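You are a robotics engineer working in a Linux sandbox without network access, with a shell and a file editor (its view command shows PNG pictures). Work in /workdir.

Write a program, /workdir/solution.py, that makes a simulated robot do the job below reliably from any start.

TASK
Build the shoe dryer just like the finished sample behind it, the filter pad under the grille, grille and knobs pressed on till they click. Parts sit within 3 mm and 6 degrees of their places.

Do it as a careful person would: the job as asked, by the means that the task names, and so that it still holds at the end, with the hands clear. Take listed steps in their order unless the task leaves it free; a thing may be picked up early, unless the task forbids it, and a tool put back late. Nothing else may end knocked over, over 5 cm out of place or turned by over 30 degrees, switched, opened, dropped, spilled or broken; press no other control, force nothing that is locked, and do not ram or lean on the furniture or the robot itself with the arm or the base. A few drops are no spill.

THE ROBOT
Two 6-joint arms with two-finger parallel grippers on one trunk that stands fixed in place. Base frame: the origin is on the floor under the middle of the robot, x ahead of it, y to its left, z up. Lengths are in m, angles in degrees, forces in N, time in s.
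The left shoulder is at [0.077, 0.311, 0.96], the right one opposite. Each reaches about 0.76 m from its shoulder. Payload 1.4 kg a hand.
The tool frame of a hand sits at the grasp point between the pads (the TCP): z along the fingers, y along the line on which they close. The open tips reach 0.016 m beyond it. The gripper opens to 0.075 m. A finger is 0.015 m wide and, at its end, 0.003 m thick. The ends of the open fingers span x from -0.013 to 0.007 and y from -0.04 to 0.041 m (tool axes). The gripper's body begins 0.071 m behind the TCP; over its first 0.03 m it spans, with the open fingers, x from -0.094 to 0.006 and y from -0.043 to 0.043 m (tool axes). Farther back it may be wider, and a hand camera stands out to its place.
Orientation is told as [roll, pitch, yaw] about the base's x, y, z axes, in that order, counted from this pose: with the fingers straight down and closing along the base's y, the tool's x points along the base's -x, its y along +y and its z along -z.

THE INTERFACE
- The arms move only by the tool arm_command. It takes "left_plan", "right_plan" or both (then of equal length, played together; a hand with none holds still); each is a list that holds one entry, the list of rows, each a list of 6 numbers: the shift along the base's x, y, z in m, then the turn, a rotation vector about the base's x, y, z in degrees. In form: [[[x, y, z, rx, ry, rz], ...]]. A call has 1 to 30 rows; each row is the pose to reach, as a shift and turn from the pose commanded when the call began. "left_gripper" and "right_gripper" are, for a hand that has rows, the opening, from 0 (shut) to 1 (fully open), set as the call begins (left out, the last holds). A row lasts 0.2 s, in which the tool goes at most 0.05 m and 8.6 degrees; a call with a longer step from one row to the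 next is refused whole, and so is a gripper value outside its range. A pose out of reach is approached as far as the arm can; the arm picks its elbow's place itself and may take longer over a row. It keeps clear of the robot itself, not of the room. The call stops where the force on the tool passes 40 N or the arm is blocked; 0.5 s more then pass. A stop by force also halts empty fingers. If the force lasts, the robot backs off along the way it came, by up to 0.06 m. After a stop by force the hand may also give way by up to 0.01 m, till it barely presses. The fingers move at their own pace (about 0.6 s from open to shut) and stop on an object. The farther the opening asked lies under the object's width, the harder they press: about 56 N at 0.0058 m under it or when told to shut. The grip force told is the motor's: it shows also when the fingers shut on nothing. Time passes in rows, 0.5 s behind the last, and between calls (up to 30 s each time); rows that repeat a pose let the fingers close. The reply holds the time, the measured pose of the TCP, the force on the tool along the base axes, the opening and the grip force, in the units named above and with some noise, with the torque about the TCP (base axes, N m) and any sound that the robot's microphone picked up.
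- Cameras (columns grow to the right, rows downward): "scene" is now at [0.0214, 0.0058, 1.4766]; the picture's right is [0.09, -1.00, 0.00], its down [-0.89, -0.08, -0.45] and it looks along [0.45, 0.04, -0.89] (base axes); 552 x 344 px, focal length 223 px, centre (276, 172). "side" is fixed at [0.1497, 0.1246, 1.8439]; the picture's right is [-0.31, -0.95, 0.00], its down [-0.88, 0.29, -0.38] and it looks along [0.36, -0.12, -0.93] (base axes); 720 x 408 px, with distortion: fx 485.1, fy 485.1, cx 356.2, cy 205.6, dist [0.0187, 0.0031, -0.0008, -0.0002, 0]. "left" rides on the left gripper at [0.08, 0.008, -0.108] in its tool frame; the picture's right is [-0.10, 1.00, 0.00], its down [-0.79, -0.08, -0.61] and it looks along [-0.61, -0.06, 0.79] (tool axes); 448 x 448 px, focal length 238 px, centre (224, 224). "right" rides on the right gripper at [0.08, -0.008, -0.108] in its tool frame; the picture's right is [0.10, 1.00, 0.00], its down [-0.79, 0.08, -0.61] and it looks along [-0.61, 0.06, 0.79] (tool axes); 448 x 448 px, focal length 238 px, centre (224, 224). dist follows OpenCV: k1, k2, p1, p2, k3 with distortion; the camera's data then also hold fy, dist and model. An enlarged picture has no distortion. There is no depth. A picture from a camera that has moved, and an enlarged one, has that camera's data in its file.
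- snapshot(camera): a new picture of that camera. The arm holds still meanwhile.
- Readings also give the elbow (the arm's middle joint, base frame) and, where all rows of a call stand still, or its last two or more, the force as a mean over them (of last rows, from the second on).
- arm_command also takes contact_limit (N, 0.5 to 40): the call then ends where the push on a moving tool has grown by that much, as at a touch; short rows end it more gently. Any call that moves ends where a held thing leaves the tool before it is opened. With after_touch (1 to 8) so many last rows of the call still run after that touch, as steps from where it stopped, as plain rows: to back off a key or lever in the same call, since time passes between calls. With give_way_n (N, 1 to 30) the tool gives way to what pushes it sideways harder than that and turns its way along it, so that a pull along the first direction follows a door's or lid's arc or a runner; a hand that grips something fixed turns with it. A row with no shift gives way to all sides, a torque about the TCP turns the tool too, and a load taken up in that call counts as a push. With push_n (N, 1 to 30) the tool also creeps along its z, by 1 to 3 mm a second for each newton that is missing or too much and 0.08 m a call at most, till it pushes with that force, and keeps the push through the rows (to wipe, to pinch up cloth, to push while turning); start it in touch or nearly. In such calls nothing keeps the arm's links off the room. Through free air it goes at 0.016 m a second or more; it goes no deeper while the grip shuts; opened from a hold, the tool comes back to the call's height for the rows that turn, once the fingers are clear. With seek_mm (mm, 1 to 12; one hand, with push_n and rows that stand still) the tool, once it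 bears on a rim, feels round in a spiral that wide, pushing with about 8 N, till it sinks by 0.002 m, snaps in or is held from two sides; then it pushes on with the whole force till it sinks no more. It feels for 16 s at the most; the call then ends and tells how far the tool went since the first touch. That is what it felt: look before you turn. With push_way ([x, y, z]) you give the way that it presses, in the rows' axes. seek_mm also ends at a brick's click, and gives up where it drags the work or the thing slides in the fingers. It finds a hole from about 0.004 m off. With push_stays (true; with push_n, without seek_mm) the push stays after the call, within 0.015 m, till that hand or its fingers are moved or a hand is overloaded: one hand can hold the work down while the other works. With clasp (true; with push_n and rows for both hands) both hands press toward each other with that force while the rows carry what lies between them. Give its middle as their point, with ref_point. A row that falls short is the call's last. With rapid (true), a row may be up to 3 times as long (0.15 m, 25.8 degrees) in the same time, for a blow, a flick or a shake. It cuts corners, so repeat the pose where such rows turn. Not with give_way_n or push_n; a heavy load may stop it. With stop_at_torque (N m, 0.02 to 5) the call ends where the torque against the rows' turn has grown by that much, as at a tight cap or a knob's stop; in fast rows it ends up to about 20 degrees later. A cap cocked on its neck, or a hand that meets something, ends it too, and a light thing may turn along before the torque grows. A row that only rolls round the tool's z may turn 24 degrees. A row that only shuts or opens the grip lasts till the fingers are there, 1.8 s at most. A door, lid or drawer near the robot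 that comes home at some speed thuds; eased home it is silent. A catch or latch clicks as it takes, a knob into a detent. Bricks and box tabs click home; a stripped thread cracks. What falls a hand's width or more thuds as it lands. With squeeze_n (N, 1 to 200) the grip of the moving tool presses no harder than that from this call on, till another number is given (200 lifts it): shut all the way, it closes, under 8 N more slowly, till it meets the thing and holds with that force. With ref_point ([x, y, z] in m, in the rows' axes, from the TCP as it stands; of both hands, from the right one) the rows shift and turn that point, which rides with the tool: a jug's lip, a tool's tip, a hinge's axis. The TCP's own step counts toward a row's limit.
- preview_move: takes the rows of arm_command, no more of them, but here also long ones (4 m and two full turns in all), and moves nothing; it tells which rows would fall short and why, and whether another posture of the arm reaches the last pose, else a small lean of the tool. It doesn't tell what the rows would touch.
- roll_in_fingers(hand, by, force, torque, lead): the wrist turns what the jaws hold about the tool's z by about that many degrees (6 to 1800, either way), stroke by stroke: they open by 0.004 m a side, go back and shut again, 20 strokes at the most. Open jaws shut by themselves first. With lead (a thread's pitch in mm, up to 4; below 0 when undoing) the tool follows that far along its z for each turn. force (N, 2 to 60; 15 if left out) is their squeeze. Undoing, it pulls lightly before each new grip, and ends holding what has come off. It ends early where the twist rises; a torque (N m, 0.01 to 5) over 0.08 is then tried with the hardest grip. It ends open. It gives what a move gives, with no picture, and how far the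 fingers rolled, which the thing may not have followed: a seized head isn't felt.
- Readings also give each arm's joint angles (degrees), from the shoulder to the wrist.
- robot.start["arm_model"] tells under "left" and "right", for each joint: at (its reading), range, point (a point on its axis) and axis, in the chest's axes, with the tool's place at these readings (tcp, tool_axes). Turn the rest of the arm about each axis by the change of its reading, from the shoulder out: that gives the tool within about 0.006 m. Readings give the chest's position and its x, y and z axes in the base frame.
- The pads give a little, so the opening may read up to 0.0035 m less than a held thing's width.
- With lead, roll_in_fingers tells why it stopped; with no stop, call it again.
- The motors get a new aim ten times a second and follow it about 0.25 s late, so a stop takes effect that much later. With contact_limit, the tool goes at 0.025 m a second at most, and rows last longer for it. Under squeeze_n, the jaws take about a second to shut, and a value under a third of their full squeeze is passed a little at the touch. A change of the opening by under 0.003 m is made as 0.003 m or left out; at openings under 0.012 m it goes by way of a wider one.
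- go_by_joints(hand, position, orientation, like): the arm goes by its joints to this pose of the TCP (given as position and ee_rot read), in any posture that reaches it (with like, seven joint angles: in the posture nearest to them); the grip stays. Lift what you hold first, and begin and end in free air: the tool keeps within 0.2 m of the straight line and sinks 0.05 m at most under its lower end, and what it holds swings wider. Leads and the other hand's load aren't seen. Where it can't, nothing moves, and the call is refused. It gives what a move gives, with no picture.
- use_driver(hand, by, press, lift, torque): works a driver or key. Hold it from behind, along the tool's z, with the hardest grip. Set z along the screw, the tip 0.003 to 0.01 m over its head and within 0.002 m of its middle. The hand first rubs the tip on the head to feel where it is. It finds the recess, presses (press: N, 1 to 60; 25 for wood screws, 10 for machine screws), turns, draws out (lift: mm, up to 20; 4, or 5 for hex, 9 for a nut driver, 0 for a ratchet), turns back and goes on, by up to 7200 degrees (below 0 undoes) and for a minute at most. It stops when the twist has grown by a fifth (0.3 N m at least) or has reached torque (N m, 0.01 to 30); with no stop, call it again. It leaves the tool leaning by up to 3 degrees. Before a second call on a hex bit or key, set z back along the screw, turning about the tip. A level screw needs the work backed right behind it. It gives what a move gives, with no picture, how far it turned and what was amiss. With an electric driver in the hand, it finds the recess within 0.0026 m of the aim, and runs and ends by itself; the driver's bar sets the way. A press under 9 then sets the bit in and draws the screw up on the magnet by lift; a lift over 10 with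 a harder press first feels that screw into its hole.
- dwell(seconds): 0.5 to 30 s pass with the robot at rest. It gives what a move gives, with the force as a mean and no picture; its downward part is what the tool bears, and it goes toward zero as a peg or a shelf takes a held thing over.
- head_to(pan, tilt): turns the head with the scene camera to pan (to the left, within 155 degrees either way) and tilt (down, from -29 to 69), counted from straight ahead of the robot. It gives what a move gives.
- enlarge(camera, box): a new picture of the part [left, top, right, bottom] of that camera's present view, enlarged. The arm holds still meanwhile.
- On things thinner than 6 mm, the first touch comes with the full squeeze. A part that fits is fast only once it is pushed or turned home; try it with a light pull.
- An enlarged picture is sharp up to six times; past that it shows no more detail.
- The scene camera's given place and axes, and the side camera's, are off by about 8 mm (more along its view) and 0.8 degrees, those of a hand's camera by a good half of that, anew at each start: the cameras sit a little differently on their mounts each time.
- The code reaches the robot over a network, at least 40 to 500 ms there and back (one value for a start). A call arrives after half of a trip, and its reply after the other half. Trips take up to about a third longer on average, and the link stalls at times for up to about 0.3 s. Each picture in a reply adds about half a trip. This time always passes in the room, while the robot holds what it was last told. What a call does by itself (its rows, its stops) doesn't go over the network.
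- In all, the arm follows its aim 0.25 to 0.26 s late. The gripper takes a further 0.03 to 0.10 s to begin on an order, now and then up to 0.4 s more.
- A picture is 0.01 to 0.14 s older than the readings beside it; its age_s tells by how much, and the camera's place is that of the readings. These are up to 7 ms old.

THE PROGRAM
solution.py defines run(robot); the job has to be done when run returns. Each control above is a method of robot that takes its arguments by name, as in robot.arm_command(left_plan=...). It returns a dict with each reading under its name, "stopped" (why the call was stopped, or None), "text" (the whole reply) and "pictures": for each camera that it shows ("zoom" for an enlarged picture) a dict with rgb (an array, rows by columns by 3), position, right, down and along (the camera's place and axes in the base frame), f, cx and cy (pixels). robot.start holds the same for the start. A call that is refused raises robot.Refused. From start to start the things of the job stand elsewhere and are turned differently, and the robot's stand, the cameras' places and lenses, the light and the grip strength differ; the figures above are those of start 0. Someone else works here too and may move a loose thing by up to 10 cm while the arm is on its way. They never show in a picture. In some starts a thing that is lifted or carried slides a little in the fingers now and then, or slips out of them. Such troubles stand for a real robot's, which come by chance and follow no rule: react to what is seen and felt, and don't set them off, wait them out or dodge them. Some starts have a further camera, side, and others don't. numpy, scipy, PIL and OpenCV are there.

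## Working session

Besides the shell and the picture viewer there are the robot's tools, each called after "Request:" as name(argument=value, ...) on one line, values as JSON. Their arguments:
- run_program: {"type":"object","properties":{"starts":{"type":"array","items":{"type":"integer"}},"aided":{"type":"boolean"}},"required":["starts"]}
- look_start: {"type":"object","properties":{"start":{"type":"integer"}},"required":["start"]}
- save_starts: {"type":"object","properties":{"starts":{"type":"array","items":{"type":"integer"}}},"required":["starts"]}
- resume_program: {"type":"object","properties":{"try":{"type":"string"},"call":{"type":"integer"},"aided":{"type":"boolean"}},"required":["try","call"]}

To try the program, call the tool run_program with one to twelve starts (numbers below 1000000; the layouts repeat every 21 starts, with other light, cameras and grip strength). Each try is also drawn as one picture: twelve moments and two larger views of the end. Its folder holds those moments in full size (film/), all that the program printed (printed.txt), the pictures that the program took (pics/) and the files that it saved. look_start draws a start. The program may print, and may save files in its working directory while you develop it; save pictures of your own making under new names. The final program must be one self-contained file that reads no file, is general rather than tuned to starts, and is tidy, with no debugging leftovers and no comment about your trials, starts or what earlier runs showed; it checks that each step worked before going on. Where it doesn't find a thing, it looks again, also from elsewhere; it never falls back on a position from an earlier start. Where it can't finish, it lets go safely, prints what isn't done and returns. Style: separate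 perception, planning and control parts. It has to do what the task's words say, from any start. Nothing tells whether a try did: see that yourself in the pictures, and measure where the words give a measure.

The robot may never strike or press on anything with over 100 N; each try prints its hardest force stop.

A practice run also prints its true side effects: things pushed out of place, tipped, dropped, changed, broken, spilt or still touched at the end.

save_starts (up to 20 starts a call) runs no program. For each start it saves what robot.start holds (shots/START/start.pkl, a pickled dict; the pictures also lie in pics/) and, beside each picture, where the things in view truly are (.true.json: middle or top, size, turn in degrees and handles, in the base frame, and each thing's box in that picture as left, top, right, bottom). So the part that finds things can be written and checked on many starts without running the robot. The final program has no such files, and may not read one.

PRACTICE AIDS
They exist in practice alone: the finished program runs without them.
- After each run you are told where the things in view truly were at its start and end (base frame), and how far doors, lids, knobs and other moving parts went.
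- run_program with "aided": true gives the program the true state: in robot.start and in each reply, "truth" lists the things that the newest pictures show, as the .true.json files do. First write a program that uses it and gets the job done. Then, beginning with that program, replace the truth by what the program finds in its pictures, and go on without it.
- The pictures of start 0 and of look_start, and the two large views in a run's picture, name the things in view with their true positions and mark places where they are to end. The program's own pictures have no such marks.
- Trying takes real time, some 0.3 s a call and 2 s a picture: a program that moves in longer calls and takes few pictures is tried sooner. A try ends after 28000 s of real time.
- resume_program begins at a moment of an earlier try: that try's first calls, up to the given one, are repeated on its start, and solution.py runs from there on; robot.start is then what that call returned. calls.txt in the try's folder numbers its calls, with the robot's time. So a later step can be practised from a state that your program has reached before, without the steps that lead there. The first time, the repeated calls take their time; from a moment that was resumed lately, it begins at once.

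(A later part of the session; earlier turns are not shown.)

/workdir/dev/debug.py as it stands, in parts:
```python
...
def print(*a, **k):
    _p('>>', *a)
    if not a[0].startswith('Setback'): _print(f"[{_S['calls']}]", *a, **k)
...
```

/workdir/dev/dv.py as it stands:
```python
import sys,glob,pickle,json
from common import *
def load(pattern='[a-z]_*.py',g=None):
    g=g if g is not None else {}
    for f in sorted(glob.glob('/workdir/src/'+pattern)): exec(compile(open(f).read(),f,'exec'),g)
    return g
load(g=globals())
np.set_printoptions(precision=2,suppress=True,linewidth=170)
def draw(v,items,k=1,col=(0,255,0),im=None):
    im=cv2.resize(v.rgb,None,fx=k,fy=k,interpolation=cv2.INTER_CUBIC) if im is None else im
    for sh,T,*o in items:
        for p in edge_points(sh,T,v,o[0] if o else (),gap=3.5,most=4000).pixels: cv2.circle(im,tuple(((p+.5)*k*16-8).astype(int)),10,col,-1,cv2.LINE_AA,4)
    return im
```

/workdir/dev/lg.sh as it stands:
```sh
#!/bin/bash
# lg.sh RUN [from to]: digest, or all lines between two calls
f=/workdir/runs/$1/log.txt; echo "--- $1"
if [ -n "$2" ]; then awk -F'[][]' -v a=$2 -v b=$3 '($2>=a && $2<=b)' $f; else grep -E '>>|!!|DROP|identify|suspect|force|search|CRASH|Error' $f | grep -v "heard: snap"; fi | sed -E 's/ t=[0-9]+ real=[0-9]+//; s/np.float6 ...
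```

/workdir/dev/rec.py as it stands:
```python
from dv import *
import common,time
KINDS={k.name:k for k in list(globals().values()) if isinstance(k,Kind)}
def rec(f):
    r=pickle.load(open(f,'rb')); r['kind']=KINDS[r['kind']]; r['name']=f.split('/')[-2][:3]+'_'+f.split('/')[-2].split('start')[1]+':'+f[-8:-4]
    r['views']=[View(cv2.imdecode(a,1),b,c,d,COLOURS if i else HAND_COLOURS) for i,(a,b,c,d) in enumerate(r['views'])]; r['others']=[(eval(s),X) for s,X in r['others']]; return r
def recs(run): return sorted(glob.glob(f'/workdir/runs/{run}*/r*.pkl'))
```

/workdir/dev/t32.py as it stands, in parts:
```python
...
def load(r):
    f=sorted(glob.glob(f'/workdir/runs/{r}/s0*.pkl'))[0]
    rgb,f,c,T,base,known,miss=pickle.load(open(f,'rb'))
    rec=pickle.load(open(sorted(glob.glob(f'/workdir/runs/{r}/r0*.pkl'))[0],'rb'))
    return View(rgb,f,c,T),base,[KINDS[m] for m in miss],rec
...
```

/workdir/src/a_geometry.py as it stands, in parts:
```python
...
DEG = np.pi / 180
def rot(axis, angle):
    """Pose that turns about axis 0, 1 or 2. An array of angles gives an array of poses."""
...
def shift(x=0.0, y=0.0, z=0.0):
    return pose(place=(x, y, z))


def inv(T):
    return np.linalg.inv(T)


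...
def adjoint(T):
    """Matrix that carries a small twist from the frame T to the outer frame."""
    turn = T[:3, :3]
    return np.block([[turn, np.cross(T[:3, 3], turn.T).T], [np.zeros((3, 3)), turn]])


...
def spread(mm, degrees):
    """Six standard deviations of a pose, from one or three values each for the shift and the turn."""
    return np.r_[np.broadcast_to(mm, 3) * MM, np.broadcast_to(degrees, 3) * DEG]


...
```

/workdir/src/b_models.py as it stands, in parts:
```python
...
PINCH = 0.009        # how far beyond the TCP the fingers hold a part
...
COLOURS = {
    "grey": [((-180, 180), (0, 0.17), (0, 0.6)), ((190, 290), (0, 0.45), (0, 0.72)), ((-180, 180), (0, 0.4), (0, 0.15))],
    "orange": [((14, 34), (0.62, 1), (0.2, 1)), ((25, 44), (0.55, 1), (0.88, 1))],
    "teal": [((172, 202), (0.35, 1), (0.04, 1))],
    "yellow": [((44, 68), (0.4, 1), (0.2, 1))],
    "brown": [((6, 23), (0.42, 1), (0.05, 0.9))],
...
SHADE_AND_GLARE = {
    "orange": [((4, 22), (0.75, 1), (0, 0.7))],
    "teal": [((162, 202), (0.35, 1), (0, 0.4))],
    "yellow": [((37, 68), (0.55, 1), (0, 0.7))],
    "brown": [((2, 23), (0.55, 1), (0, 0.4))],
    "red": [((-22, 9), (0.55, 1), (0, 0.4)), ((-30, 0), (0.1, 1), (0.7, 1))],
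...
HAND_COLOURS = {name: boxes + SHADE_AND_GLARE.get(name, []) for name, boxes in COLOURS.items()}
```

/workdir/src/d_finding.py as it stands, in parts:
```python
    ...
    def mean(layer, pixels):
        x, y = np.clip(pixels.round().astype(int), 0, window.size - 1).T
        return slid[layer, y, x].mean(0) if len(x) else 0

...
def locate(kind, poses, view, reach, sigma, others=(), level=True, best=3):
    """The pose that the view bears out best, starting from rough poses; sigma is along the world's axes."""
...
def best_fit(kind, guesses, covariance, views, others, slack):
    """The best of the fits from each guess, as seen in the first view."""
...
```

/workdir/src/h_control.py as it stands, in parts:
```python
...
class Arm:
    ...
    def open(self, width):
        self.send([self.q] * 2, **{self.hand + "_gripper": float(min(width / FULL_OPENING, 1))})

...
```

View /workdir/v/a.png

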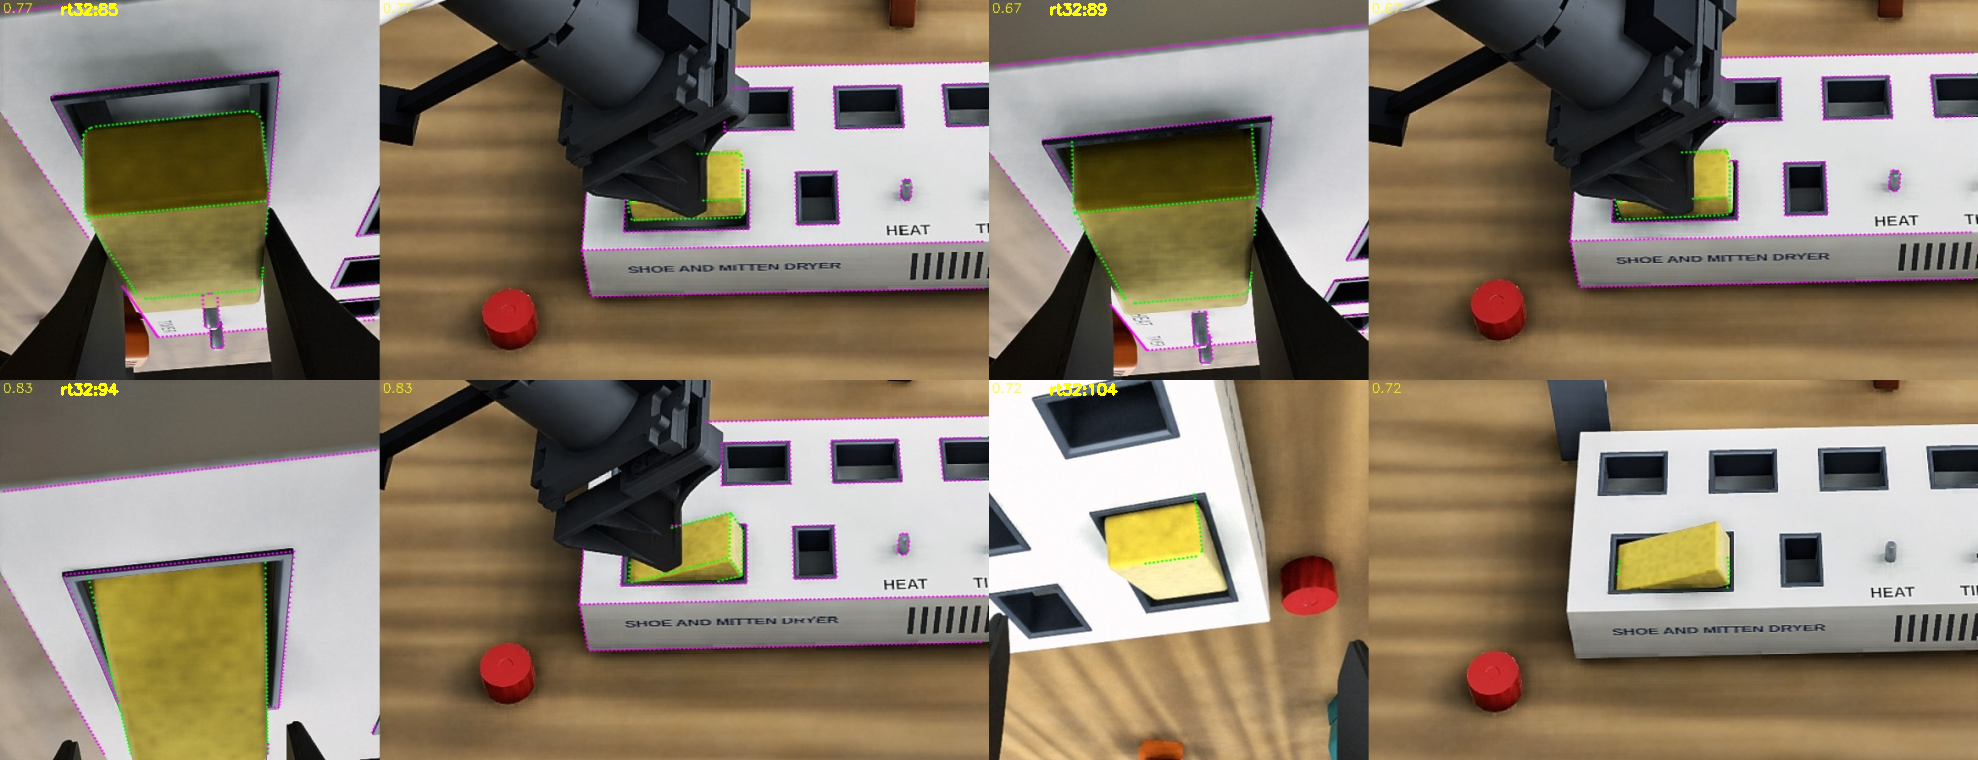

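```bash
cd /workdir; cat src/c_edges.py; cat dev/t22.py; grep -n "def \|^class " dev/dv.py
```

```text
# ======================================================================================================
# Perception: fitting a shape's edges to a picture
# ======================================================================================================


def camera_pose(picture):
    return pose(np.array([picture["right"], picture["down"], picture["along"]]).T, picture["position"])


def intrinsics(f, centre):
    return np.array([[f, 0, centre[0]], [0, f, centre[1]], [0, 0, 1]])


def project(camera, f, centre, points):
    p = apply(inv(camera), points)
    return p[..., :2] / np.maximum(p[..., 2:], 1e-3) * f + centre


class View:
    """A picture, with the pose T that its camera is believed to have had."""

    def __init__(self, rgb, f, centre, T, colours=COLOURS, shown=None):
        self.rgb, self.f, self.centre, self.T, self.colours = rgb, f, np.asarray(centre), T, colours
        self.shown = np.ones(rgb.shape[:2], np.uint8) if shown is None else shown
        self.size = np.array(rgb.shape[1::-1])
        self.image = cv2.GaussianBlur(rgb.astype(np.float32), (0, 0), 0.8)
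        self.cache = {}

    def facing(self, point, radius, size):
        """The part of the view within the radius round a point, as a camera aimed at that point would see it."""
        way = point - self.T[:3, 3]
        T = moved(self.T, np.r_[0, 0, 0, turn_between(self.T[:3, 2], way)])
        f, centre = size / 2 * norm(way) / radius, np.full(2, (size - 1) / 2)
        source = intrinsics(self.f, self.centre) @ self.T[:3, :3].T @ T[:3, :3] @ inv(intrinsics(f, centre))
        image = cv2.GaussianBlur(self.rgb, (0, 0), 0.4 * self.f / f) if self.f > 1.5 * f else self.rgb
        flags = cv2.INTER_LINEAR | cv2.WARP_INVERSE_MAP
        rgb = cv2.warpPerspective(image, source, (size, size), flags=flags, borderMode=cv2.BORDER_REPLICATE)
        shown = cv2.warpPerspective(self.shown, source, (size, size), flags=flags)
        return View(rgb, f, centre, T, self.colours, shown)

    def pixels(self, points, T=np.eye(4)):
        return project(inv(T) @ self.T, self.f, self.centre, points)

    def rays(self, pixels):
        flat = (np.asarray(pixels, float) - self.centre) / self.f
        return np.concatenate([flat, np.ones(flat.shape[:-1] + (1,))], -1) @ self.T[:3, :3].T

    def on_level(self, pixels, z):
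        """Where the pixels' rays meet the level plane at height z."""
        rays = self.rays(pixels)
        return self.T[:3, 3] + rays * (z - self.T[2, 3]) / np.minimum(rays[..., 2:], -1e-3)

    def holds(self, pixels, border=4):
        return ((pixels > border) & (pixels < self.size - 1 - border)).all(-1)


def likeness(view, colour):
    """For each pixel, from 0 to 1, how well it matches a colour."""
    if colour not in view.cache:
        hue, saturation, value = cv2.split(cv2.cvtColor(view.image / 255, cv2.COLOR_RGB2HSV))
        saturation *= value / (value + 0.02)
        match = 0
        for (h0, h1), (s0, s1), (v0, v1) in view.colours[colour]:
            beyond = [(abs((hue - (h0 + h1) / 2 + 180) % 360 - 180) - (h1 - h0) / 2) / 6 - (h1 - h0 == 360),
                      (s0 - saturation) / 0.14 - (s0 == 0), (saturation - s1) / 0.14 - (s1 == 1),
                      (v0 - value) / 0.1 - (v0 == 0), (value - v1) / 0.14 - (v1 == 1)]
            match = np.maximum(match, np.clip(0.5 - np.maximum.reduce(beyond), 0, 1))
        view.cache[colour] = match.astype(np.float32)
    return view.cache[colour]


def silhouette(view, things):
    """Mask of the pixels that (shape, pose) pairs cover."""
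    mask = np.zeros(view.rgb.shape[:2], np.uint8)
    for shape, T in things:
        for solid in shape.solids:
            if apply(inv(view.T) @ T, solid)[:, 2].min() > 0.005:
                corners = np.clip(view.pixels(solid, T), -2e4, 2e4)
                cv2.fillConvexPoly(mask, cv2.convexHull((corners * 16).astype(np.int32)), 1, shift=4)
    return mask


def grown(mask, by):
    disc = cv2.getStructuringElement(cv2.MORPH_ELLIPSE, (2 * abs(by) + 1,) * 2)
    return (cv2.dilate if by > 0 else cv2.erode)(mask, disc)


def lookup(image, pixels):
    x, y = pixels[..., 0].astype(np.float32), pixels[..., 1].astype(np.float32)
    return cv2.remap(image, x, y, cv2.INTER_LINEAR, borderMode=cv2.BORDER_REPLICATE)


def hidden(points, eye, shape):
    """Which points a shape hides from the eye, all in the shape's frame."""
    way, length = unit(eye - points), norm(eye - points)
    out = np.zeros(len(points), bool)
    along = ((shape.middle - points) * way).sum(1, keepdims=True)
    near = np.flatnonzero(norm(points + along * way - shape.middle) < shape.radius)
    for planes in shape.planes if len(near) else ():
        height = points[near] @ planes[:, :3].T + planes[:, 3] + 5e-5
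        slope = way[near] @ planes[:, :3].T
        t = -height / np.where(abs(slope) < 1e-9, 1e-9, slope)
        enter, leave = np.where(slope <= -1e-9, t, -9).max(1), np.where(slope > -1e-9, t, 9).min(1)
        out[near] |= np.maximum(enter, 6e-4) < np.minimum(leave, length[near])
    if len(shape.pits):
        at_rim = points[:, :2] - way[:, :2] * points[:, 2:] / np.maximum(way[:, 2:], 1e-3)
        within = [(abs(p[:, None] - shape.pits[:, 2:]) < shape.pits[:, :2] / 2).all(2) for p in (at_rim, points[:, :2])]
        out &= ~((within[0] & within[1]).any(1) & (points[:, 2] < 0))
    return out


@dataclass
class EdgePoints:
    points: np.ndarray    # in the shape's frame
    pixels: np.ndarray
    normals: np.ndarray   # in the picture: into a marking, out of an outline
    outline: np.ndarray
    marking: np.ndarray


def edge_points(shape, T, view, others=(), gap=5, most=500, vents=True):
    """Points along those edges of a shape that the view shows; `others` are (shape, pose) pairs in the way."""
    eye, roles = (inv(T) @ view.T)[:3, 3], shape.roles
    facing = np.einsum("ekj,ej->ek", shape.normals, unit(eye - shape.ends[:, 0]))
    outline = (facing.prod(1) < 0) & (roles != RIDGE)
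    crease = (facing.min(1) > 0.25 * np.isin(roles, (RIDGE, VENT))) & (roles != SMOOTH) & (vents | (roles != VENT))
    edges = np.flatnonzero(outline | crease)
    ahead = (apply(inv(view.T) @ T, shape.ends[edges])[..., 2] > 0.01).all(1)
    ends = view.pixels(shape.ends[edges], T)
    length = np.minimum(norm(ends[:, 1] - ends[:, 0]), 3000) * ahead
    total = np.r_[0, np.cumsum(length)]
    at = np.arange(gap / 2, total[-1], gap)
    k = np.searchsorted(total, at) - 1
    edges, share = edges[k], ((at - total[k]) / length[k])[:, None]
    points = shape.ends[edges, 0] * (1 - share) + shape.ends[edges, 1] * share
    keep = np.flatnonzero(view.holds(view.pixels(points, T)))
    keep = keep[::1 + len(keep) // most]
    keep = keep[~hidden(points[keep], eye, shape)]
    for other, where in others:
        X = inv(where) @ T
        keep = keep[~hidden(apply(X, points[keep]), apply(X, eye[None])[0], other)]
    edges, points = edges[keep], points[keep]
    pixels = view.pixels(points, T)
    tangent = unit(view.pixels(points + 1e-4 * unit(shape.ends[edges, 1] - shape.ends[edges, 0]), T) - pixels)
    normals = np.c_[tangent[:, 1], -tangent[:, 0]]
    outward = view.pixels(points + 1e-4 * shape.normals[edges].sum(1), T) - pixels
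    normals[outline[edges] & ((outward * normals).sum(1) < 0)] *= -1
    return EdgePoints(points, pixels, normals, outline[edges], roles[edges] >= DARK)


def find_edges(view, seen, reach, colour=None):
    """For each edge point: how far along its normal the likeliest edge lies, and how clear it is (0 to 1)."""
    steps = np.arange(-np.ceil(2 * reach) - 3, np.ceil(2 * reach) + 4)
    line = seen.pixels[:, None] + steps[:, None] * seen.normals[:, None]
    aside = 1.5 * seen.normals[:, None, ::-1] * [-1, 1]
    profile = sum(lookup(view.image, line + k * aside) for k in (-1, 0, 1)) / 3
    change = profile[:, 2:] - profile[:, :-2]
    slope = norm(change)
    slope[seen.marking[:, None] & (change.sum(2) > 0)] = 0
    peaks = np.zeros_like(slope)
    peaks[:, 1:-1] = slope[:, 1:-1] * ((slope[:, 1:-1] >= slope[:, 2:]) & (slope[:, 1:-1] > slope[:, :-2]))
    strength = np.maximum(peaks * 14 / np.sqrt(norm(profile[:, 1:-1]) + 60) - 5, 0)
    clear = np.minimum(strength / 25, 1)
    merit = np.sqrt(strength) * np.exp(-0.5 * (steps[1:-1] / reach) ** 2)
    if colour:
        inside = lookup(likeness(view, colour), line[:, 1:-1] - 2.5 * seen.normals[:, None])
        fitting = np.where(seen.marking[:, None], 1, 0.15 + 0.85 * inside)
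        merit, clear = merit * fitting, clear * fitting
    i, k = np.arange(len(merit)), merit.argmax(1).clip(1, merit.shape[1] - 2)
    a, b, c = slope[i, k - 1], slope[i, k], slope[i, k + 1]
    return steps[k + 1] + np.clip(0.5 * (a - c) / np.minimum(a - 2 * b + c, -1e-6), -0.5, 0.5), clear[i, k]


def edge_jacobian(view, T, points, normals):
    """Pixels that each point moves along its normal for a twist of the shape in its own frame."""
    M = inv(view.T) @ T
    p = apply(M, points)
    pull = np.c_[normals, -(normals * p[:, :2] / p[:, 2:]).sum(1)] * view.f / p[:, 2:] @ M[:3, :3]
    return np.c_[pull, np.cross(points, pull)]


@dataclass
class Fit:
    T: np.ndarray
    quality: float = 0.0   # share of the edge points that lie on an edge of the picture
    count: int = 0
    information: np.ndarray = field(default_factory=lambda: np.zeros((6, 6)))


def fit_shape(shape, guess, sigma, views, others=(), colour=None, start=None, reaches=(6, 4, 3, 2, 1.5)):
    """The pose near the guess (standard deviations sigma, in the shape's frame) that fits the views best."""
    T = guess if start is None else start
    prior = np.diag(1 / np.asarray(sigma) ** 2) if np.ndim(sigma) == 1 else inv(sigma)
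    result = Fit(T)
    for reach in reaches:
        matches = []
        for view in views:
            # Each vent looks like the next, so they only count once the rest has come close.
            close = reach <= max(2, 1.2 * MM * view.f / norm(T[:3, 3] - view.T[:3, 3]))
            seen = edge_points(shape, T, view, others, vents=close)
            if len(seen.points) >= 5:
                offset, clear = find_edges(view, seen, reach, colour)
                matches.append((view, seen, seen.pixels + offset[:, None] * seen.normals, clear))
        if not matches:
            return Fit(T)
        for softness in (0.8, 0.6, 0.45):
            information, pull, hits = np.zeros((6, 6)), -prior @ untwist(inv(guess) @ T), []
            for view, seen, targets, clear in matches:
                miss = ((targets - view.pixels(seen.points, T)) * seen.normals).sum(1)
                J = edge_jacobian(view, T, seen.points, seen.normals)
                weight = clear / (1 + (miss / (reach * softness)) ** 2) ** 2 / 4
                information += J.T @ (J * weight[:, None])
                pull += J.T @ (weight * miss)
                hits.append(np.minimum(3 * clear, 1) * (abs(miss) < 1.3))
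            T = T @ twist(np.linalg.solve(prior + information, pull))
        hits = np.concatenate(hits)
        result = Fit(T, float(hits.mean()), len(hits), information)
    return result


from rec import *
import sys
rows=[]
for f in [x for run in sys.argv[1:] for x in recs(run)]:
    r=rec(f); k=r['kind']; v=r['views'][0]
    if r['tag']=='look':
        F=locate(k,[r['T']],v,.006,spread([2.5,2.5,1.2],[.6,.6,4]),r['others'],best=1); T=F.T; q=F.fit.quality if F.fit else 0
    else:
        F=fit_shape(k.shape,r['T'],spread(1.5,1.5),r['views'],r['others'],k.colour,reaches=(3,2,1.5)); T=F.T; q=F.quality
    c=colour_agreement(k,T,v,r['others'])
    w=window_on(k.shape,T,v); own,bare=bare_pixels(k.shape,T,w,r['others']); ins=(grown(own,-2)&bare)>0
    hsv=cv2.cvtColor(w.image/255,cv2.COLOR_RGB2HSV)[ins] if ins.any() else np.zeros((1,3))
    hsv[:,0]=(hsv[:,0]+60)%360-60
    rows.append((k.name,r['tag'],r['name'],q,c,likeness(w,k.colour)[ins].mean() if ins.any() else 0,np.percentile(hsv,[10,50,90],axis=0).T*[[1],[100],[100]]))
for n,t,name,q,c,i,h in sorted(rows,key=lambda r:(r[0],r[3]+r[4])):
    if q+c<1.35: print(n[:8],t,name,f'q{q:.2f} c{c:.2f} in{i:.2f}',*[x.round().astype(int) for x in h])
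print(len(rows))
3:def load(pattern='[a-z]_*.py',g=None):
9:def draw(v,items,k=1,col=(0,255,0),im=None):
```

```bash
cd /workdir/dev; cat > t43.py <<'E'
from rec import *
import sys
fs=[f for run in ('027','024','023','022','021') for f in recs(run)]
for f in fs:
    r=pickle.load(open(f,'rb'))
    if r['kind']!='filter pad' or r['tag']!='seat' or r['hold'] is None: continue
    r=rec(f); k=r['kind']; t=[t for t in r['truth'] if t['name']==k.name]
    if not t: continue
    tool=r['T']@inv(r['hold']); pinch=tool@shift(z=PINCH); out=[]
    lever=adjoint(inv(r['hold'])@shift(z=PINCH)); cov=lever@np.diag(spread([2,1,2],[.8,2,.8])**2)@lever.T
    for sw in (0,-5,5):
        X=pinch@rot(1,sw*DEG)@inv(pinch)@r['T']
        b=best_fit(k,[X],cov,r['views'],r['others'],.003)
        out.append(f"{b.score:.2f}(q{b.fit.quality:.2f}) {np.degrees(np.arccos(abs(b.T[2,2]))):4.1f}")
    print(r['name'],'true',t[0]['tilt'],'across' ,round(abs(r['hold'][1,0])),' | '.join(out))
E
time python3 t43.py | head -70
```

```text
027_22:0061 true 2 across 0 0.82(q0.76)  1.1 | 0.81(q0.74)  1.0 | 0.83(q0.77)  1.1
027_22:0068 true 0 across 0 0.81(q0.74)  0.2 | 0.79(q0.71)  0.2 | 0.83(q0.76)  0.2
027_22:0077 true 0 across 0 0.79(q0.71)  0.1 | 0.80(q0.71)  0.3 | 0.77(q0.67)  0.1
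027_22:0082 true 0 across 0 0.81(q0.73)  0.3 | 0.78(q0.69)  0.4 | 0.79(q0.70)  0.5
027_22:0086 true 2 across 0 0.86(q0.80)  1.2 | 0.83(q0.77)  3.5 | 0.86(q0.80)  1.1
027_26:0060 true 2 across 1 0.76(q0.65)  2.4 | 0.79(q0.71)  2.9 | 0.76(q0.66)  1.6
027_26:0066 true 0 across 1 0.78(q0.69)  0.3 | 0.78(q0.68)  0.2 | 0.79(q0.70)  0.6
027_26:0074 true 0 across 1 0.77(q0.68)  0.2 | 0.76(q0.66)  0.5 | 0.78(q0.69)  0.2
027_26:0078 true 0 across 1 0.87(q0.87)  2.2 | 0.87(q0.87)  2.4 | 0.78(q0.73)  2.0
027_28:0086 true 2 across 1 0.81(q0.72)  4.3 | 0.81(q0.72)  4.4 | 0.82(q0.74)  1.5
027_28:0094 true 0 across 1 0.85(q0.79)  1.0 | 0.86(q0.79)  0.7 | 0.85(q0.79)  1.2
027_28:0098 true 0 across 1 0.81(q0.74)  0.9 | 0.81(q0.73)  2.4 | 0.80(q0.72)  1.4
027_28:0103 true 1 across 1 0.86(q0.80)  1.2 | 0.85(q0.79)  1.0 | 0.87(q0.81)  1.5
027_28:0110 true 1 across 1 0.81(q0.73)  0.3 | 0.80(q0.71)  3.2 | 0.78(q0.69)  0.5
027_28:0119 true 0 across 1 0.81(q0.72)  0.6 | 0.80(q0.72)  2.4 | 0.80(q0.72)  1.0
027_28:0123 true 0 across 1 0.90(q0.90)  2.6 | 0.91(q0.91)  2.7 | 0.90(q0.90)  2.4
027_32:0060 true 4 across 0 0.76(q0.66)  1.7 | 0.74(q0.64)  0.7 | 0.73(q0.62)  2.4
027_32:0068 true 5 across 0 0.75(q0.65)  1.0 | 0.74(q0.65)  1.5 | 0.73(q0.62)  0.5
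027_32:0076 true 5 across 0 0.75(q0.65)  0.2 | 0.76(q0.67)  0.7 | 0.72(q0.61)  0.9
027_32:0085 true 5 across 0 0.76(q0.67)  0.3 | 0.75(q0.66)  0.7 | 0.74(q0.64)  1.1
027_32:0089 true 6 across 0 0.66(q0.57)  3.1 | 0.77(q0.73)  5.2 | 0.66(q0.58)  1.4
027_33:0058 true 2 across 1 0.81(q0.75)  1.3 | 0.80(q0.73)  1.6 | 0.80(q0.73)  1.0
027_33:0064 true 0 across 1 0.87(q0.84)  1.8 | 0.88(q0.86)  1.5 | 0.86(q0.83)  2.0
027_33:0071 true 2 across 1 0.92(q0.91)  0.4 | 0.92(q0.91)  0.4 | 0.92(q0.91)  0.3
027_33:0075 true 2 across 1 0.86(q0.83)  1.0 | 0.90(q0.88)  0.3 | 0.82(q0.77)  1.3
027_33:0079 true 2 across 1 0.89(q0.86)  0.6 | 0.89(q0.86)  0.9 | 0.89(q0.87)  0.4
027_33:0083 true 2 across 1 0.86(q0.92)  0.7 | 0.84(q0.88)  4.4 | 0.86(q0.92)  0.5
027_35:0054 true 6 across 1 0.78(q0.72)  2.4 | 0.74(q0.68)  4.4 | 0.75(q0.66)  0.7
027_35:0063 true 5 across 1 0.68(q0.57)  1.3 | 0.63(q0.53)  4.2 | 0.67(q0.53)  4.1
027_35:0069 true 5 across 1 0.67(q0.55)  0.8 | 0.65(q0.54)  3.4 | 0.75(q0.65)  4.4
027_35:0073 true 5 across 1 0.72(q0.77)  5.6 | 0.70(q0.75)  4.5 | 0.72(q0.79) 10.3
027_4:0086 true 0 across 0 0.84(q0.78)  0.2 | 0.83(q0.77)  0.2 | 0.83(q0.77)  0.2
027_4:0093 true 1 across 0 0.83(q0.76)  1.1 | 0.83(q0.76)  1.2 | 0.83(q0.76)  1.0
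027_4:0097 true 0 across 0 0.85(q0.79)  0.3 | 0.84(q0.78)  0.3 | 0.84(q0.78)  0.2
027_4:0106 true 0 across 0 0.83(q0.76)  0.3 | 0.83(q0.76)  0.2 | 0.83(q0.76)  0.3
027_4:0115 true 0 across 0 0.84(q0.77)  0.1 | 0.83(q0.77)  0.2 | 0.83(q0.77)  0.1
027_4:0120 true 1 across 0 0.86(q0.80)  1.2 | 0.85(q0.79)  1.3 | 0.87(q0.82)  1.1
027_4:0128 true 0 across 0 0.84(q0.78)  0.2 | 0.84(q0.78)  0.1 | 0.84(q0.78)  0.3
027_4:0135 true 0 across 0 0.85(q0.79)  0.3 | 0.85(q0.79)  0.3 | 0.85(q0.79)  0.4
027_4:0139 true 0 across 0 0.83(q0.78)  1.0 | 0.83(q0.78)  1.2 | 0.71(q0.60)  3.4
027_8:0058 true 1 across 1 0.93(q0.91)  3.9 | 0.94(q0.91)  4.2 | 0.94(q0.91)  3.7
027_8:0065 true 3 across 1 0.93(q0.91)  0.1 | 0.93(q0.90)  0.3 | 0.93(q0.91)  0.4
027_8:0069 true 3 across 1 0.92(q0.89)  0.1 | 0.89(q0.85)  1.3 | 0.92(q0.90)  0.3
027_9:0060 true 3 across 0 0.87(q0.82)  2.5 | 0.85(q0.78)  2.0 | 0.84(q0.77)  2.9
027_9:0090 true 1 across 0 0.85(q0.85)  2.3 | 0.84(q0.83)  2.8 | 0.77(q0.72)  1.0
027_9:0096 true 2 across 0 0.89(q0.85)  0.1 | 0.87(q0.82)  0.4 | 0.80(q0.72)  1.1
027_9:0102 true 2 across 0 0.92(q0.90)  0.3 | 0.92(q0.89)  0.1 | 0.89(q0.85)  1.0
027_9:0106 true 2 across 0 0.90(q0.86)  0.9 | 0.82(q0.74)  2.9 | 0.86(q0.81)  4.0
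024_10:0059 true 4 across 1 0.87(q0.81)  0.5 | 0.87(q0.81)  0.4 | 0.86(q0.81)  0.7
024_10:0065 true 3 across 1 0.80(q0.72)  0.6 | 0.82(q0.74)  0.4 | 0.79(q0.70)  0.9
024_10:0070 true 4 across 1 0.86(q0.80)  0.5 | 0.87(q0.81)  0.4 | 0.87(q0.81)  0.8
024_10:0074 true 3 across 1 0.83(q0.76)  0.7 | 0.82(q0.75)  0.5 | 0.83(q0.76)  0.9
024_10:0083 true 2 across 1 0.80(q0.71)  0.2 | 0.80(q0.72)  0.5 | 0.79(q0.71)  0.1
024_10:0088 true 5 across 1 0.84(q0.78)  1.5 | 0.83(q0.76)  1.3 | 0.84(q0.78)  1.7
024_10:0095 true 3 across 1 0.82(q0.74)  0.7 | 0.84(q0.77)  1.1 | 0.81(q0.73)  0.3
024_10:0099 true 3 across 1 0.94(q0.91)  0.3 | 0.94(q0.92)  0.2 | 0.93(q0.90)  0.5
024_17:0084 true 0 across 0 0.79(q0.70)  0.1 | 0.80(q0.71)  0.4 | 0.82(q0.74)  0.6
024_17:0091 true 0 across 0 0.84(q0.78)  0.8 | 0.83(q0.76)  0.5 | 0.84(q0.77)  0.9
024_17:0095 true 1 across 0 0.86(q0.79)  0.3 | 0.85(q0.79)  0.4 | 0.86(q0.80)  0.4
024_17:0099 true 2 across 0 0.76(q0.66)  0.8 | 0.75(q0.65)  1.0 | 0.73(q0.61)  2.5
024_19:0106 true 2 across 0 0.93(q0.90)  1.6 | 0.93(q0.90)  1.4 | 0.93(q0.90)  1.7
024_19:0111 true 0 across 0 0.90(q0.86)  0.3 | 0.89(q0.85)  0.3 | 0.91(q0.86)  0.4
024_19:0115 true 0 across 0 0.85(q0.79)  0.6 | 0.87(q0.82)  0.5 | 0.84(q0.78)  0.8
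024_2:0059 true 1 across 0 0.81(q0.72)  0.9 | 0.81(q0.73)  1.9 | 0.83(q0.75)  0.5
024_2:0065 true 1 across 0 0.81(q0.73)  1.2 | 0.83(q0.76)  0.3 | 0.82(q0.74)  1.6
024_2:0069 true 1 across 0 0.84(q0.78)  0.4 | 0.81(q0.74)  0.6 | 0.78(q0.69)  3.5
024_35:0053 true 2 across 1 0.78(q0.73)  1.9 | 0.78(q0.72)  2.7 | 0.72(q0.62)  2.6
024_35:0058 true 0 across 1 0.68(q0.58)  3.7 | 0.64(q0.54)  1.2 | 0.78(q0.71)  5.9
024_35:0067 true 2 across 1 0.75(q0.67)  1.9 | 0.76(q0.71)  2.5 | 0.76(q0.67)  4.5
024_35:0071 true 2 across 1 0.75(q0.79) 13.8 | 0.76(q0.81)  8.8 | 0.75(q0.79) 18.3Traceback (most recent call last):
  File "/workdir/dev/t43.py", line 6, in <module>
    if r['kind']!='filter pad' or r['tag']!='seat' or r['hold'] is None: continue
       ~^^^^^^^^
TypeError: list indices must be integers or slices, not str

real	0m15.465s
user	0m13.419s
sys	0m0.743s
```

```bash
cd /workdir/dev; cat > t44.py <<'E'
from rec import *
import sys
def bench():
    errs=[];sc=[]
    for r in R:
        k=r['kind']; t=[t for t in r['truth'] if t['name']==k.name][0]
        for v in r['views']: v.cache={}
        tool=r['T']@inv(r['hold']); pinch=tool@shift(z=PINCH)
        lever=adjoint(inv(r['hold'])@shift(z=PINCH)); cov=lever@np.diag(spread([2,1,2],[.8,2,.8])**2)@lever.T
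        T=r['T']
        for _ in range(2): b=best_fit(k,[T],cov,r['views'],r['others'],.003); T=b.T
        errs.append(np.degrees(np.arccos(abs(b.T[2,2])))-t['tilt']); sc.append(b.score)
    errs=np.array(errs); print('rms',errs.std().round(2),'mean',errs.mean().round(2),'n>3',(abs(errs)>3).sum(),'of',len(errs),'score',np.percentile(sc,[10,50,90]).round(2), [(r['name'],round(e)) for r,e in zip(R,errs) if abs(e)>3])
R=[]
for f in [f for run in ('027','024','023','022') for f in recs(run)]:
    r=pickle.load(open(f,'rb'))
    if isinstance(r,dict) and r['kind']=='filter pad' and r['tag']=='seat' and r.get('hold') is not None and any(t['name']=='filter pad' for t in r['truth']): R.append(rec(f))
r=rec('/workdir/runs/027_start32/r0085.pkl'); v=r['views'][0]; hsv=cv2.cvtColor(v.image/255,cv2.COLOR_RGB2HSV)
print((hsv[330:372:3,230]*[1,100,100]).round().astype(int).tolist())
bench()
for box in ([((42,68),(0.2,1),(0.7,1))],[((40,68),(0.12,1),(0.6,1))]):
    HAND_COLOURS['yellow']=COLOURS['yellow']+SHADE_AND_GLARE['yellow']+box; bench()
E
time python3 t44.py
```

```text
[[48, 44, 59], [49, 43, 63], [50, 43, 65], [50, 42, 66], [49, 40, 68], [50, 39, 70], [49, 38, 72], [49, 37, 74], [50, 36, 75], [48, 34, 75], [48, 33, 77], [48, 21, 81], [36, 3, 88], [360, 1, 88]]
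rms 2.2 mean -0.29 n>3 11 of 87 score [0.76 0.83 0.91] [('027_32:0068', -4), ('027_32:0076', -5), ('027_32:0085', -5), ('027_35:0054', -3), ('027_35:0063', -4), ('027_35:0069', -4), ('024_10:0059', -3), ('024_10:0070', -3), ('024_10:0088', -4), ('024_35:0058', 4), ('024_35:0071', 12)]
rms 2.04 mean -0.16 n>3 8 of 87 score [0.77 0.84 0.91] [('027_35:0054', -3), ('027_35:0063', -4), ('027_35:0069', -4), ('024_10:0059', -3), ('024_10:0070', -3), ('024_10:0088', -4), ('024_35:0058', 4), ('024_35:0071', 12)]
rms 1.98 mean -0.09 n>3 6 of 87 score [0.77 0.84 0.91] [('027_35:0054', -3), ('024_10:0059', -3), ('024_10:0070', -3), ('024_10:0088', -4), ('024_35:0058', 4), ('024_35:0071', 12)]
real	0m27.745s
user	0m27.455s
sys	0m0.785s
```

```bash
cd /workdir/dev; cat > t45.py <<'E'
from rec import *
R=[]
for f in [f for run in ('027','024','023','022') for f in recs(run)]:
    r=pickle.load(open(f,'rb'))
    if isinstance(r,dict) and r['kind']=='filter pad' and r['tag'] in('look','hold'): R.append(rec(f))
def bench():
    s=[]
    for r in R:
        k=r['kind']; v=r['views'][0]; v.cache={}
        if r['tag']=='look': s.append(locate(k,[r['T']],v,.006,spread([2.5,2.5,1.2],[.6,.6,4]),r['others'],best=1).score)
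        else: s.append(best_fit(k,[r['T']],spread(1.5,1.5),r['views'],r['others'],.003).score)
    s=np.array(s); lk=np.array([r['tag']=='look' for r in R]); print(np.percentile(s[lk],[0,10,50,90]).round(2),np.percentile(s[~lk],[0,10,50,90]).round(2),lk.sum())
bench()
for box in ([((42,68),(0.15,1),(0.6,1))],[((40,68),(0.12,1),(0.6,1))],[((44,68),(0.14,1),(0.55,1))]):
    HAND_COLOURS['yellow']=COLOURS['yellow']+SHADE_AND_GLARE['yellow']+box; bench()
E
time python3 t45.py; sed -i 's/for box in .*/for box in ([((44,68),(0.14,1),(0.55,1))],):/; s/^bench()$//' t44.py; python3 t44.py
```

```text
[0.03 0.8  0.86 0.95] [0.52 0.78 0.85 0.89] 51
[0.03 0.79 0.87 0.95] [0.52 0.78 0.84 0.9 ] 51
[0.03 0.79 0.87 0.95] [0.52 0.79 0.84 0.89] 51
[0.03 0.8  0.87 0.95] [0.51 0.8  0.85 0.9 ] 51
[[48, 44, 59], [49, 43, 63], [50, 43, 65], [50, 42, 66], [49, 40, 68], [50, 39, 70], [49, 38, 72], [49, 37, 74], [50, 36, 75], [48, 34, 75], [48, 33, 77], [48, 21, 81], [36, 3, 88], [360, 1, 88]]
rms 1.94 mean -0.12 n>3 5 of 87 score [0.77 0.84 0.91] [('027_35:0054', -3), ('024_10:0059', -3), ('024_10:0070', -3), ('024_10:0088', -4), ('024_35:0071', 12)]
real	0m20.652s
user	0m20.495s
sys	0m0.785s
```

```bash
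cd /workdir; ls runs/027_start22 | grep -v "^[dr][0-9]" | head; W=170 dev/lg.sh 027_start22; grep -n "==" runs/027_start22/log.txt | cut -c1-170 | head -40
```

```text
calls.txt
film
film.png
log.txt
pics
printed.txt
s0016.pkl
s0593.pkl
s0620.pkl
s0680.pkl
--- 027_start22
[16] search: missing 13 found 13 still []
[584] !! [] stopped in row 6 (right hand): the held thing left the tool; the commanded pose is now the measured one
[584] >> Setback: the right arm was stopped (stopped in row 6 (right hand): the held thing left the tool; the commanded pose is now the measured one).
[585] !! ['heard: thud, thud'] None
[593] search: missing 1 found [] still ['long duct']
[593] suspect long duct [590.7 -233.2 752.2] e[-22.9 -152.8 -30.] t0
[596] identify long duct 0.52 at [532.7 -220.7 776.9] tilt 99 e[-81. -140.8 -72.3] t0 11s
[620] search: missing 1 found [] still ['long duct']
[620] suspect long duct [573.6 -229.6 752.2] e[-40.1 -149.4 -30.] t0
[623] identify long duct 0.51 at [472.3 -205.7 868.5] tilt 145 e[-141.6 -126.3 19.3] t0 9s
[680] search: missing 1 found [] still ['long duct']
[680] suspect long duct [581.6 -204.6 752.2] e[-32.2 -124.3 -30.] t0
[683] identify long duct 0.86 at [615.2 -188.8 787.4] tilt 94 e[1.3 -108.2 -61.8] t0 9s
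[708] >> end cpu=130 432MB
[708] forces [1.4 3. 5.8 7.2]
[708] >> Not done: long duct, shoe nozzle.
8:[47] == filter pad right seat cost 3.1 w 32 tilt 20>20 from [511.6 -356.1 752.2] to [553. -103.1 782.2] t=119 real=75
19:[98] == filter grille right seat cost 1.8 w 44 tilt 15>15 from [439.4 -34.8 752.2] to [553. -103.1 802.2] t=208 real=138
29:[143] == heat knob right seat cost 2.0 w 28 tilt 35>35 from [486.8 163.9 752.2] to [552. -221.1 803.2] t=289 real=201
39:[193] == timer knob right seat cost 1.3 w 28 tilt 0>0 from [441.5 -332.7 752.2] to [551.6 -271.1 803.2] t=386 real=276
49:[243] == cedar block right seat cost 1.1 w 16 tilt 10>10 from [454.9 -206.8 752.2] to [552.4 -173.1 782.2] t=479 real=344
59:[296] == short duct right seat cost 1.1 w 32 tilt 30>30 from [532.2 72.4 752.3] to [614.1 -204.6 782.2] t=577 real=414
68:[338] == short duct right table cost 2.0 w 24 tilt 15>15 from [587.2 -403.7 752.2] to [425.7 8. 752.2] t=654 real=470
73:[362] == short duct right seat cost 1.0 w 32 tilt 20>20 from [424.9 9.6 752.2] to [613.5 -266.6 782.2] t=707 real=501
82:[408] == mitten nozzle right seat cost 1.3 w 42 tilt 25>25 from [522.9 -520.5 752.2] to [614.1 -204.6 862.2] t=796 real=563
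92:[457] == mitten nozzle left table cost 2.3 w 42 tilt 10>10 from [550.2 219.8 752.2] to [446.3 87.9 752.2] t=887 real=627
97:[480] == mitten nozzle right seat cost 1.3 w 42 tilt 25>25 from [450. 91.3 752.2] to [613.5 -266.6 862.2] t=934 real=655
105:[515] == long duct right seat cost 1.2 w 32 tilt 35>35 from [511.9 -429.4 752.3] to [615.1 -80.6 782.2] t=999 real=703
113:[548] == long duct right table cost 3.8 w 24 tilt 70>70 from [747. -37. 752.2] to [446.3 87.9 752.2] t=1062 real=749
118:[573] == long duct right seat cost 1.5 w 32 tilt 30>30 from [454.1 87.3 752.3] to [614.6 -142.6 782.2] t=1116 real=786
128:[597] == shoe nozzle right table cost 2.3 w 34 tilt 0>0 from [406.1 -140. 752.2] to [538.7 -503.1 752.2] t=1192 real=847
136:[624] == shoe nozzle right seat cost 1.3 w 34 tilt 40>40 from [538.9 -500.3 752.2] to [615.1 -80.6 902.2] t=1280 real=915
```

View /workdir/runs/027_start22/film.png

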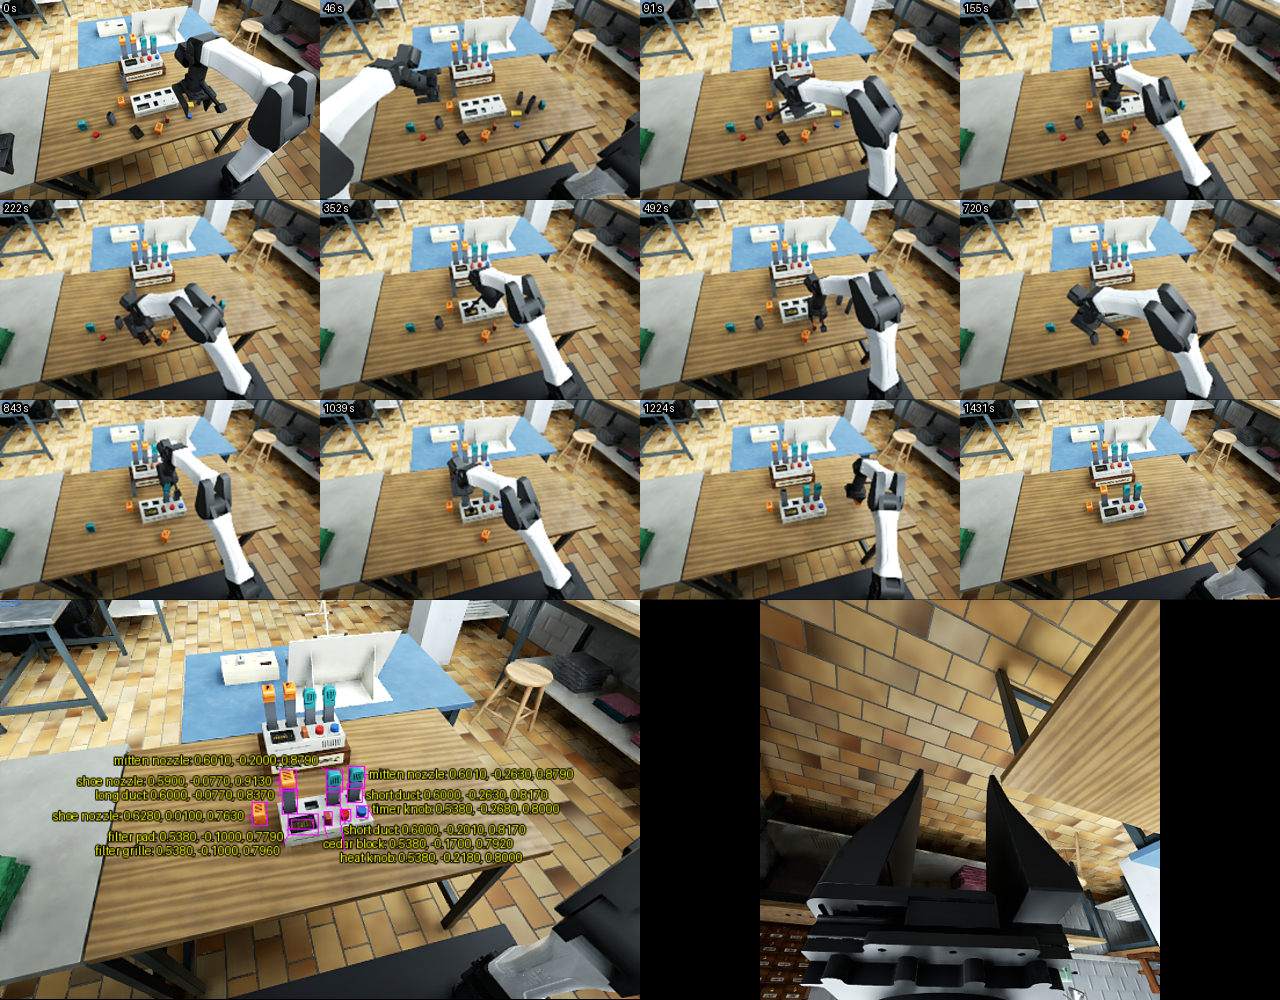

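```bash
cd /workdir; W=200 dev/lg.sh 027_start22 573 590; grep -E "^(58[2-6])" runs/027_start22/calls.txt | cut -c1-250
```

```text
--- 027_start22
[573] == long duct right seat cost 1.5 w 32 tilt 30>30 from [454.1 87.3 752.3] to [614.6 -142.6 782.2]
[577] look 0.97 moved [-3.5 1.5 1.2 0.4 0.4 0.3] e[-3.1 0.6 1.2] t0 tool err 
[580] look 0.88 moved [-0.1 0.4 0.2 -0.1 0. -0.1] e[-3.2 1.1 1.4] t0 tool err [-0.4 0.7 1.2 -0.3 0.2 0.1]
[583] hold 0.95 [-0.5 -0. -1.4 0.2 -0.3 -0.1] w 0.031
[584] !! [] stopped in row 6 (right hand): the held thing left the tool; the commanded pose is now the measured one
[584] >> Setback: the right arm was stopped (stopped in row 6 (right hand): the held thing left the tool; the commanded pose is now the measured one).
[585] !! ['heard: thud, thud'] None
582 1142.5 s arm_command
583 1142.9 s enlarge
584 1145.7 s arm_command
585 1147.3 s arm_command
586 1149.7 s arm_command
```

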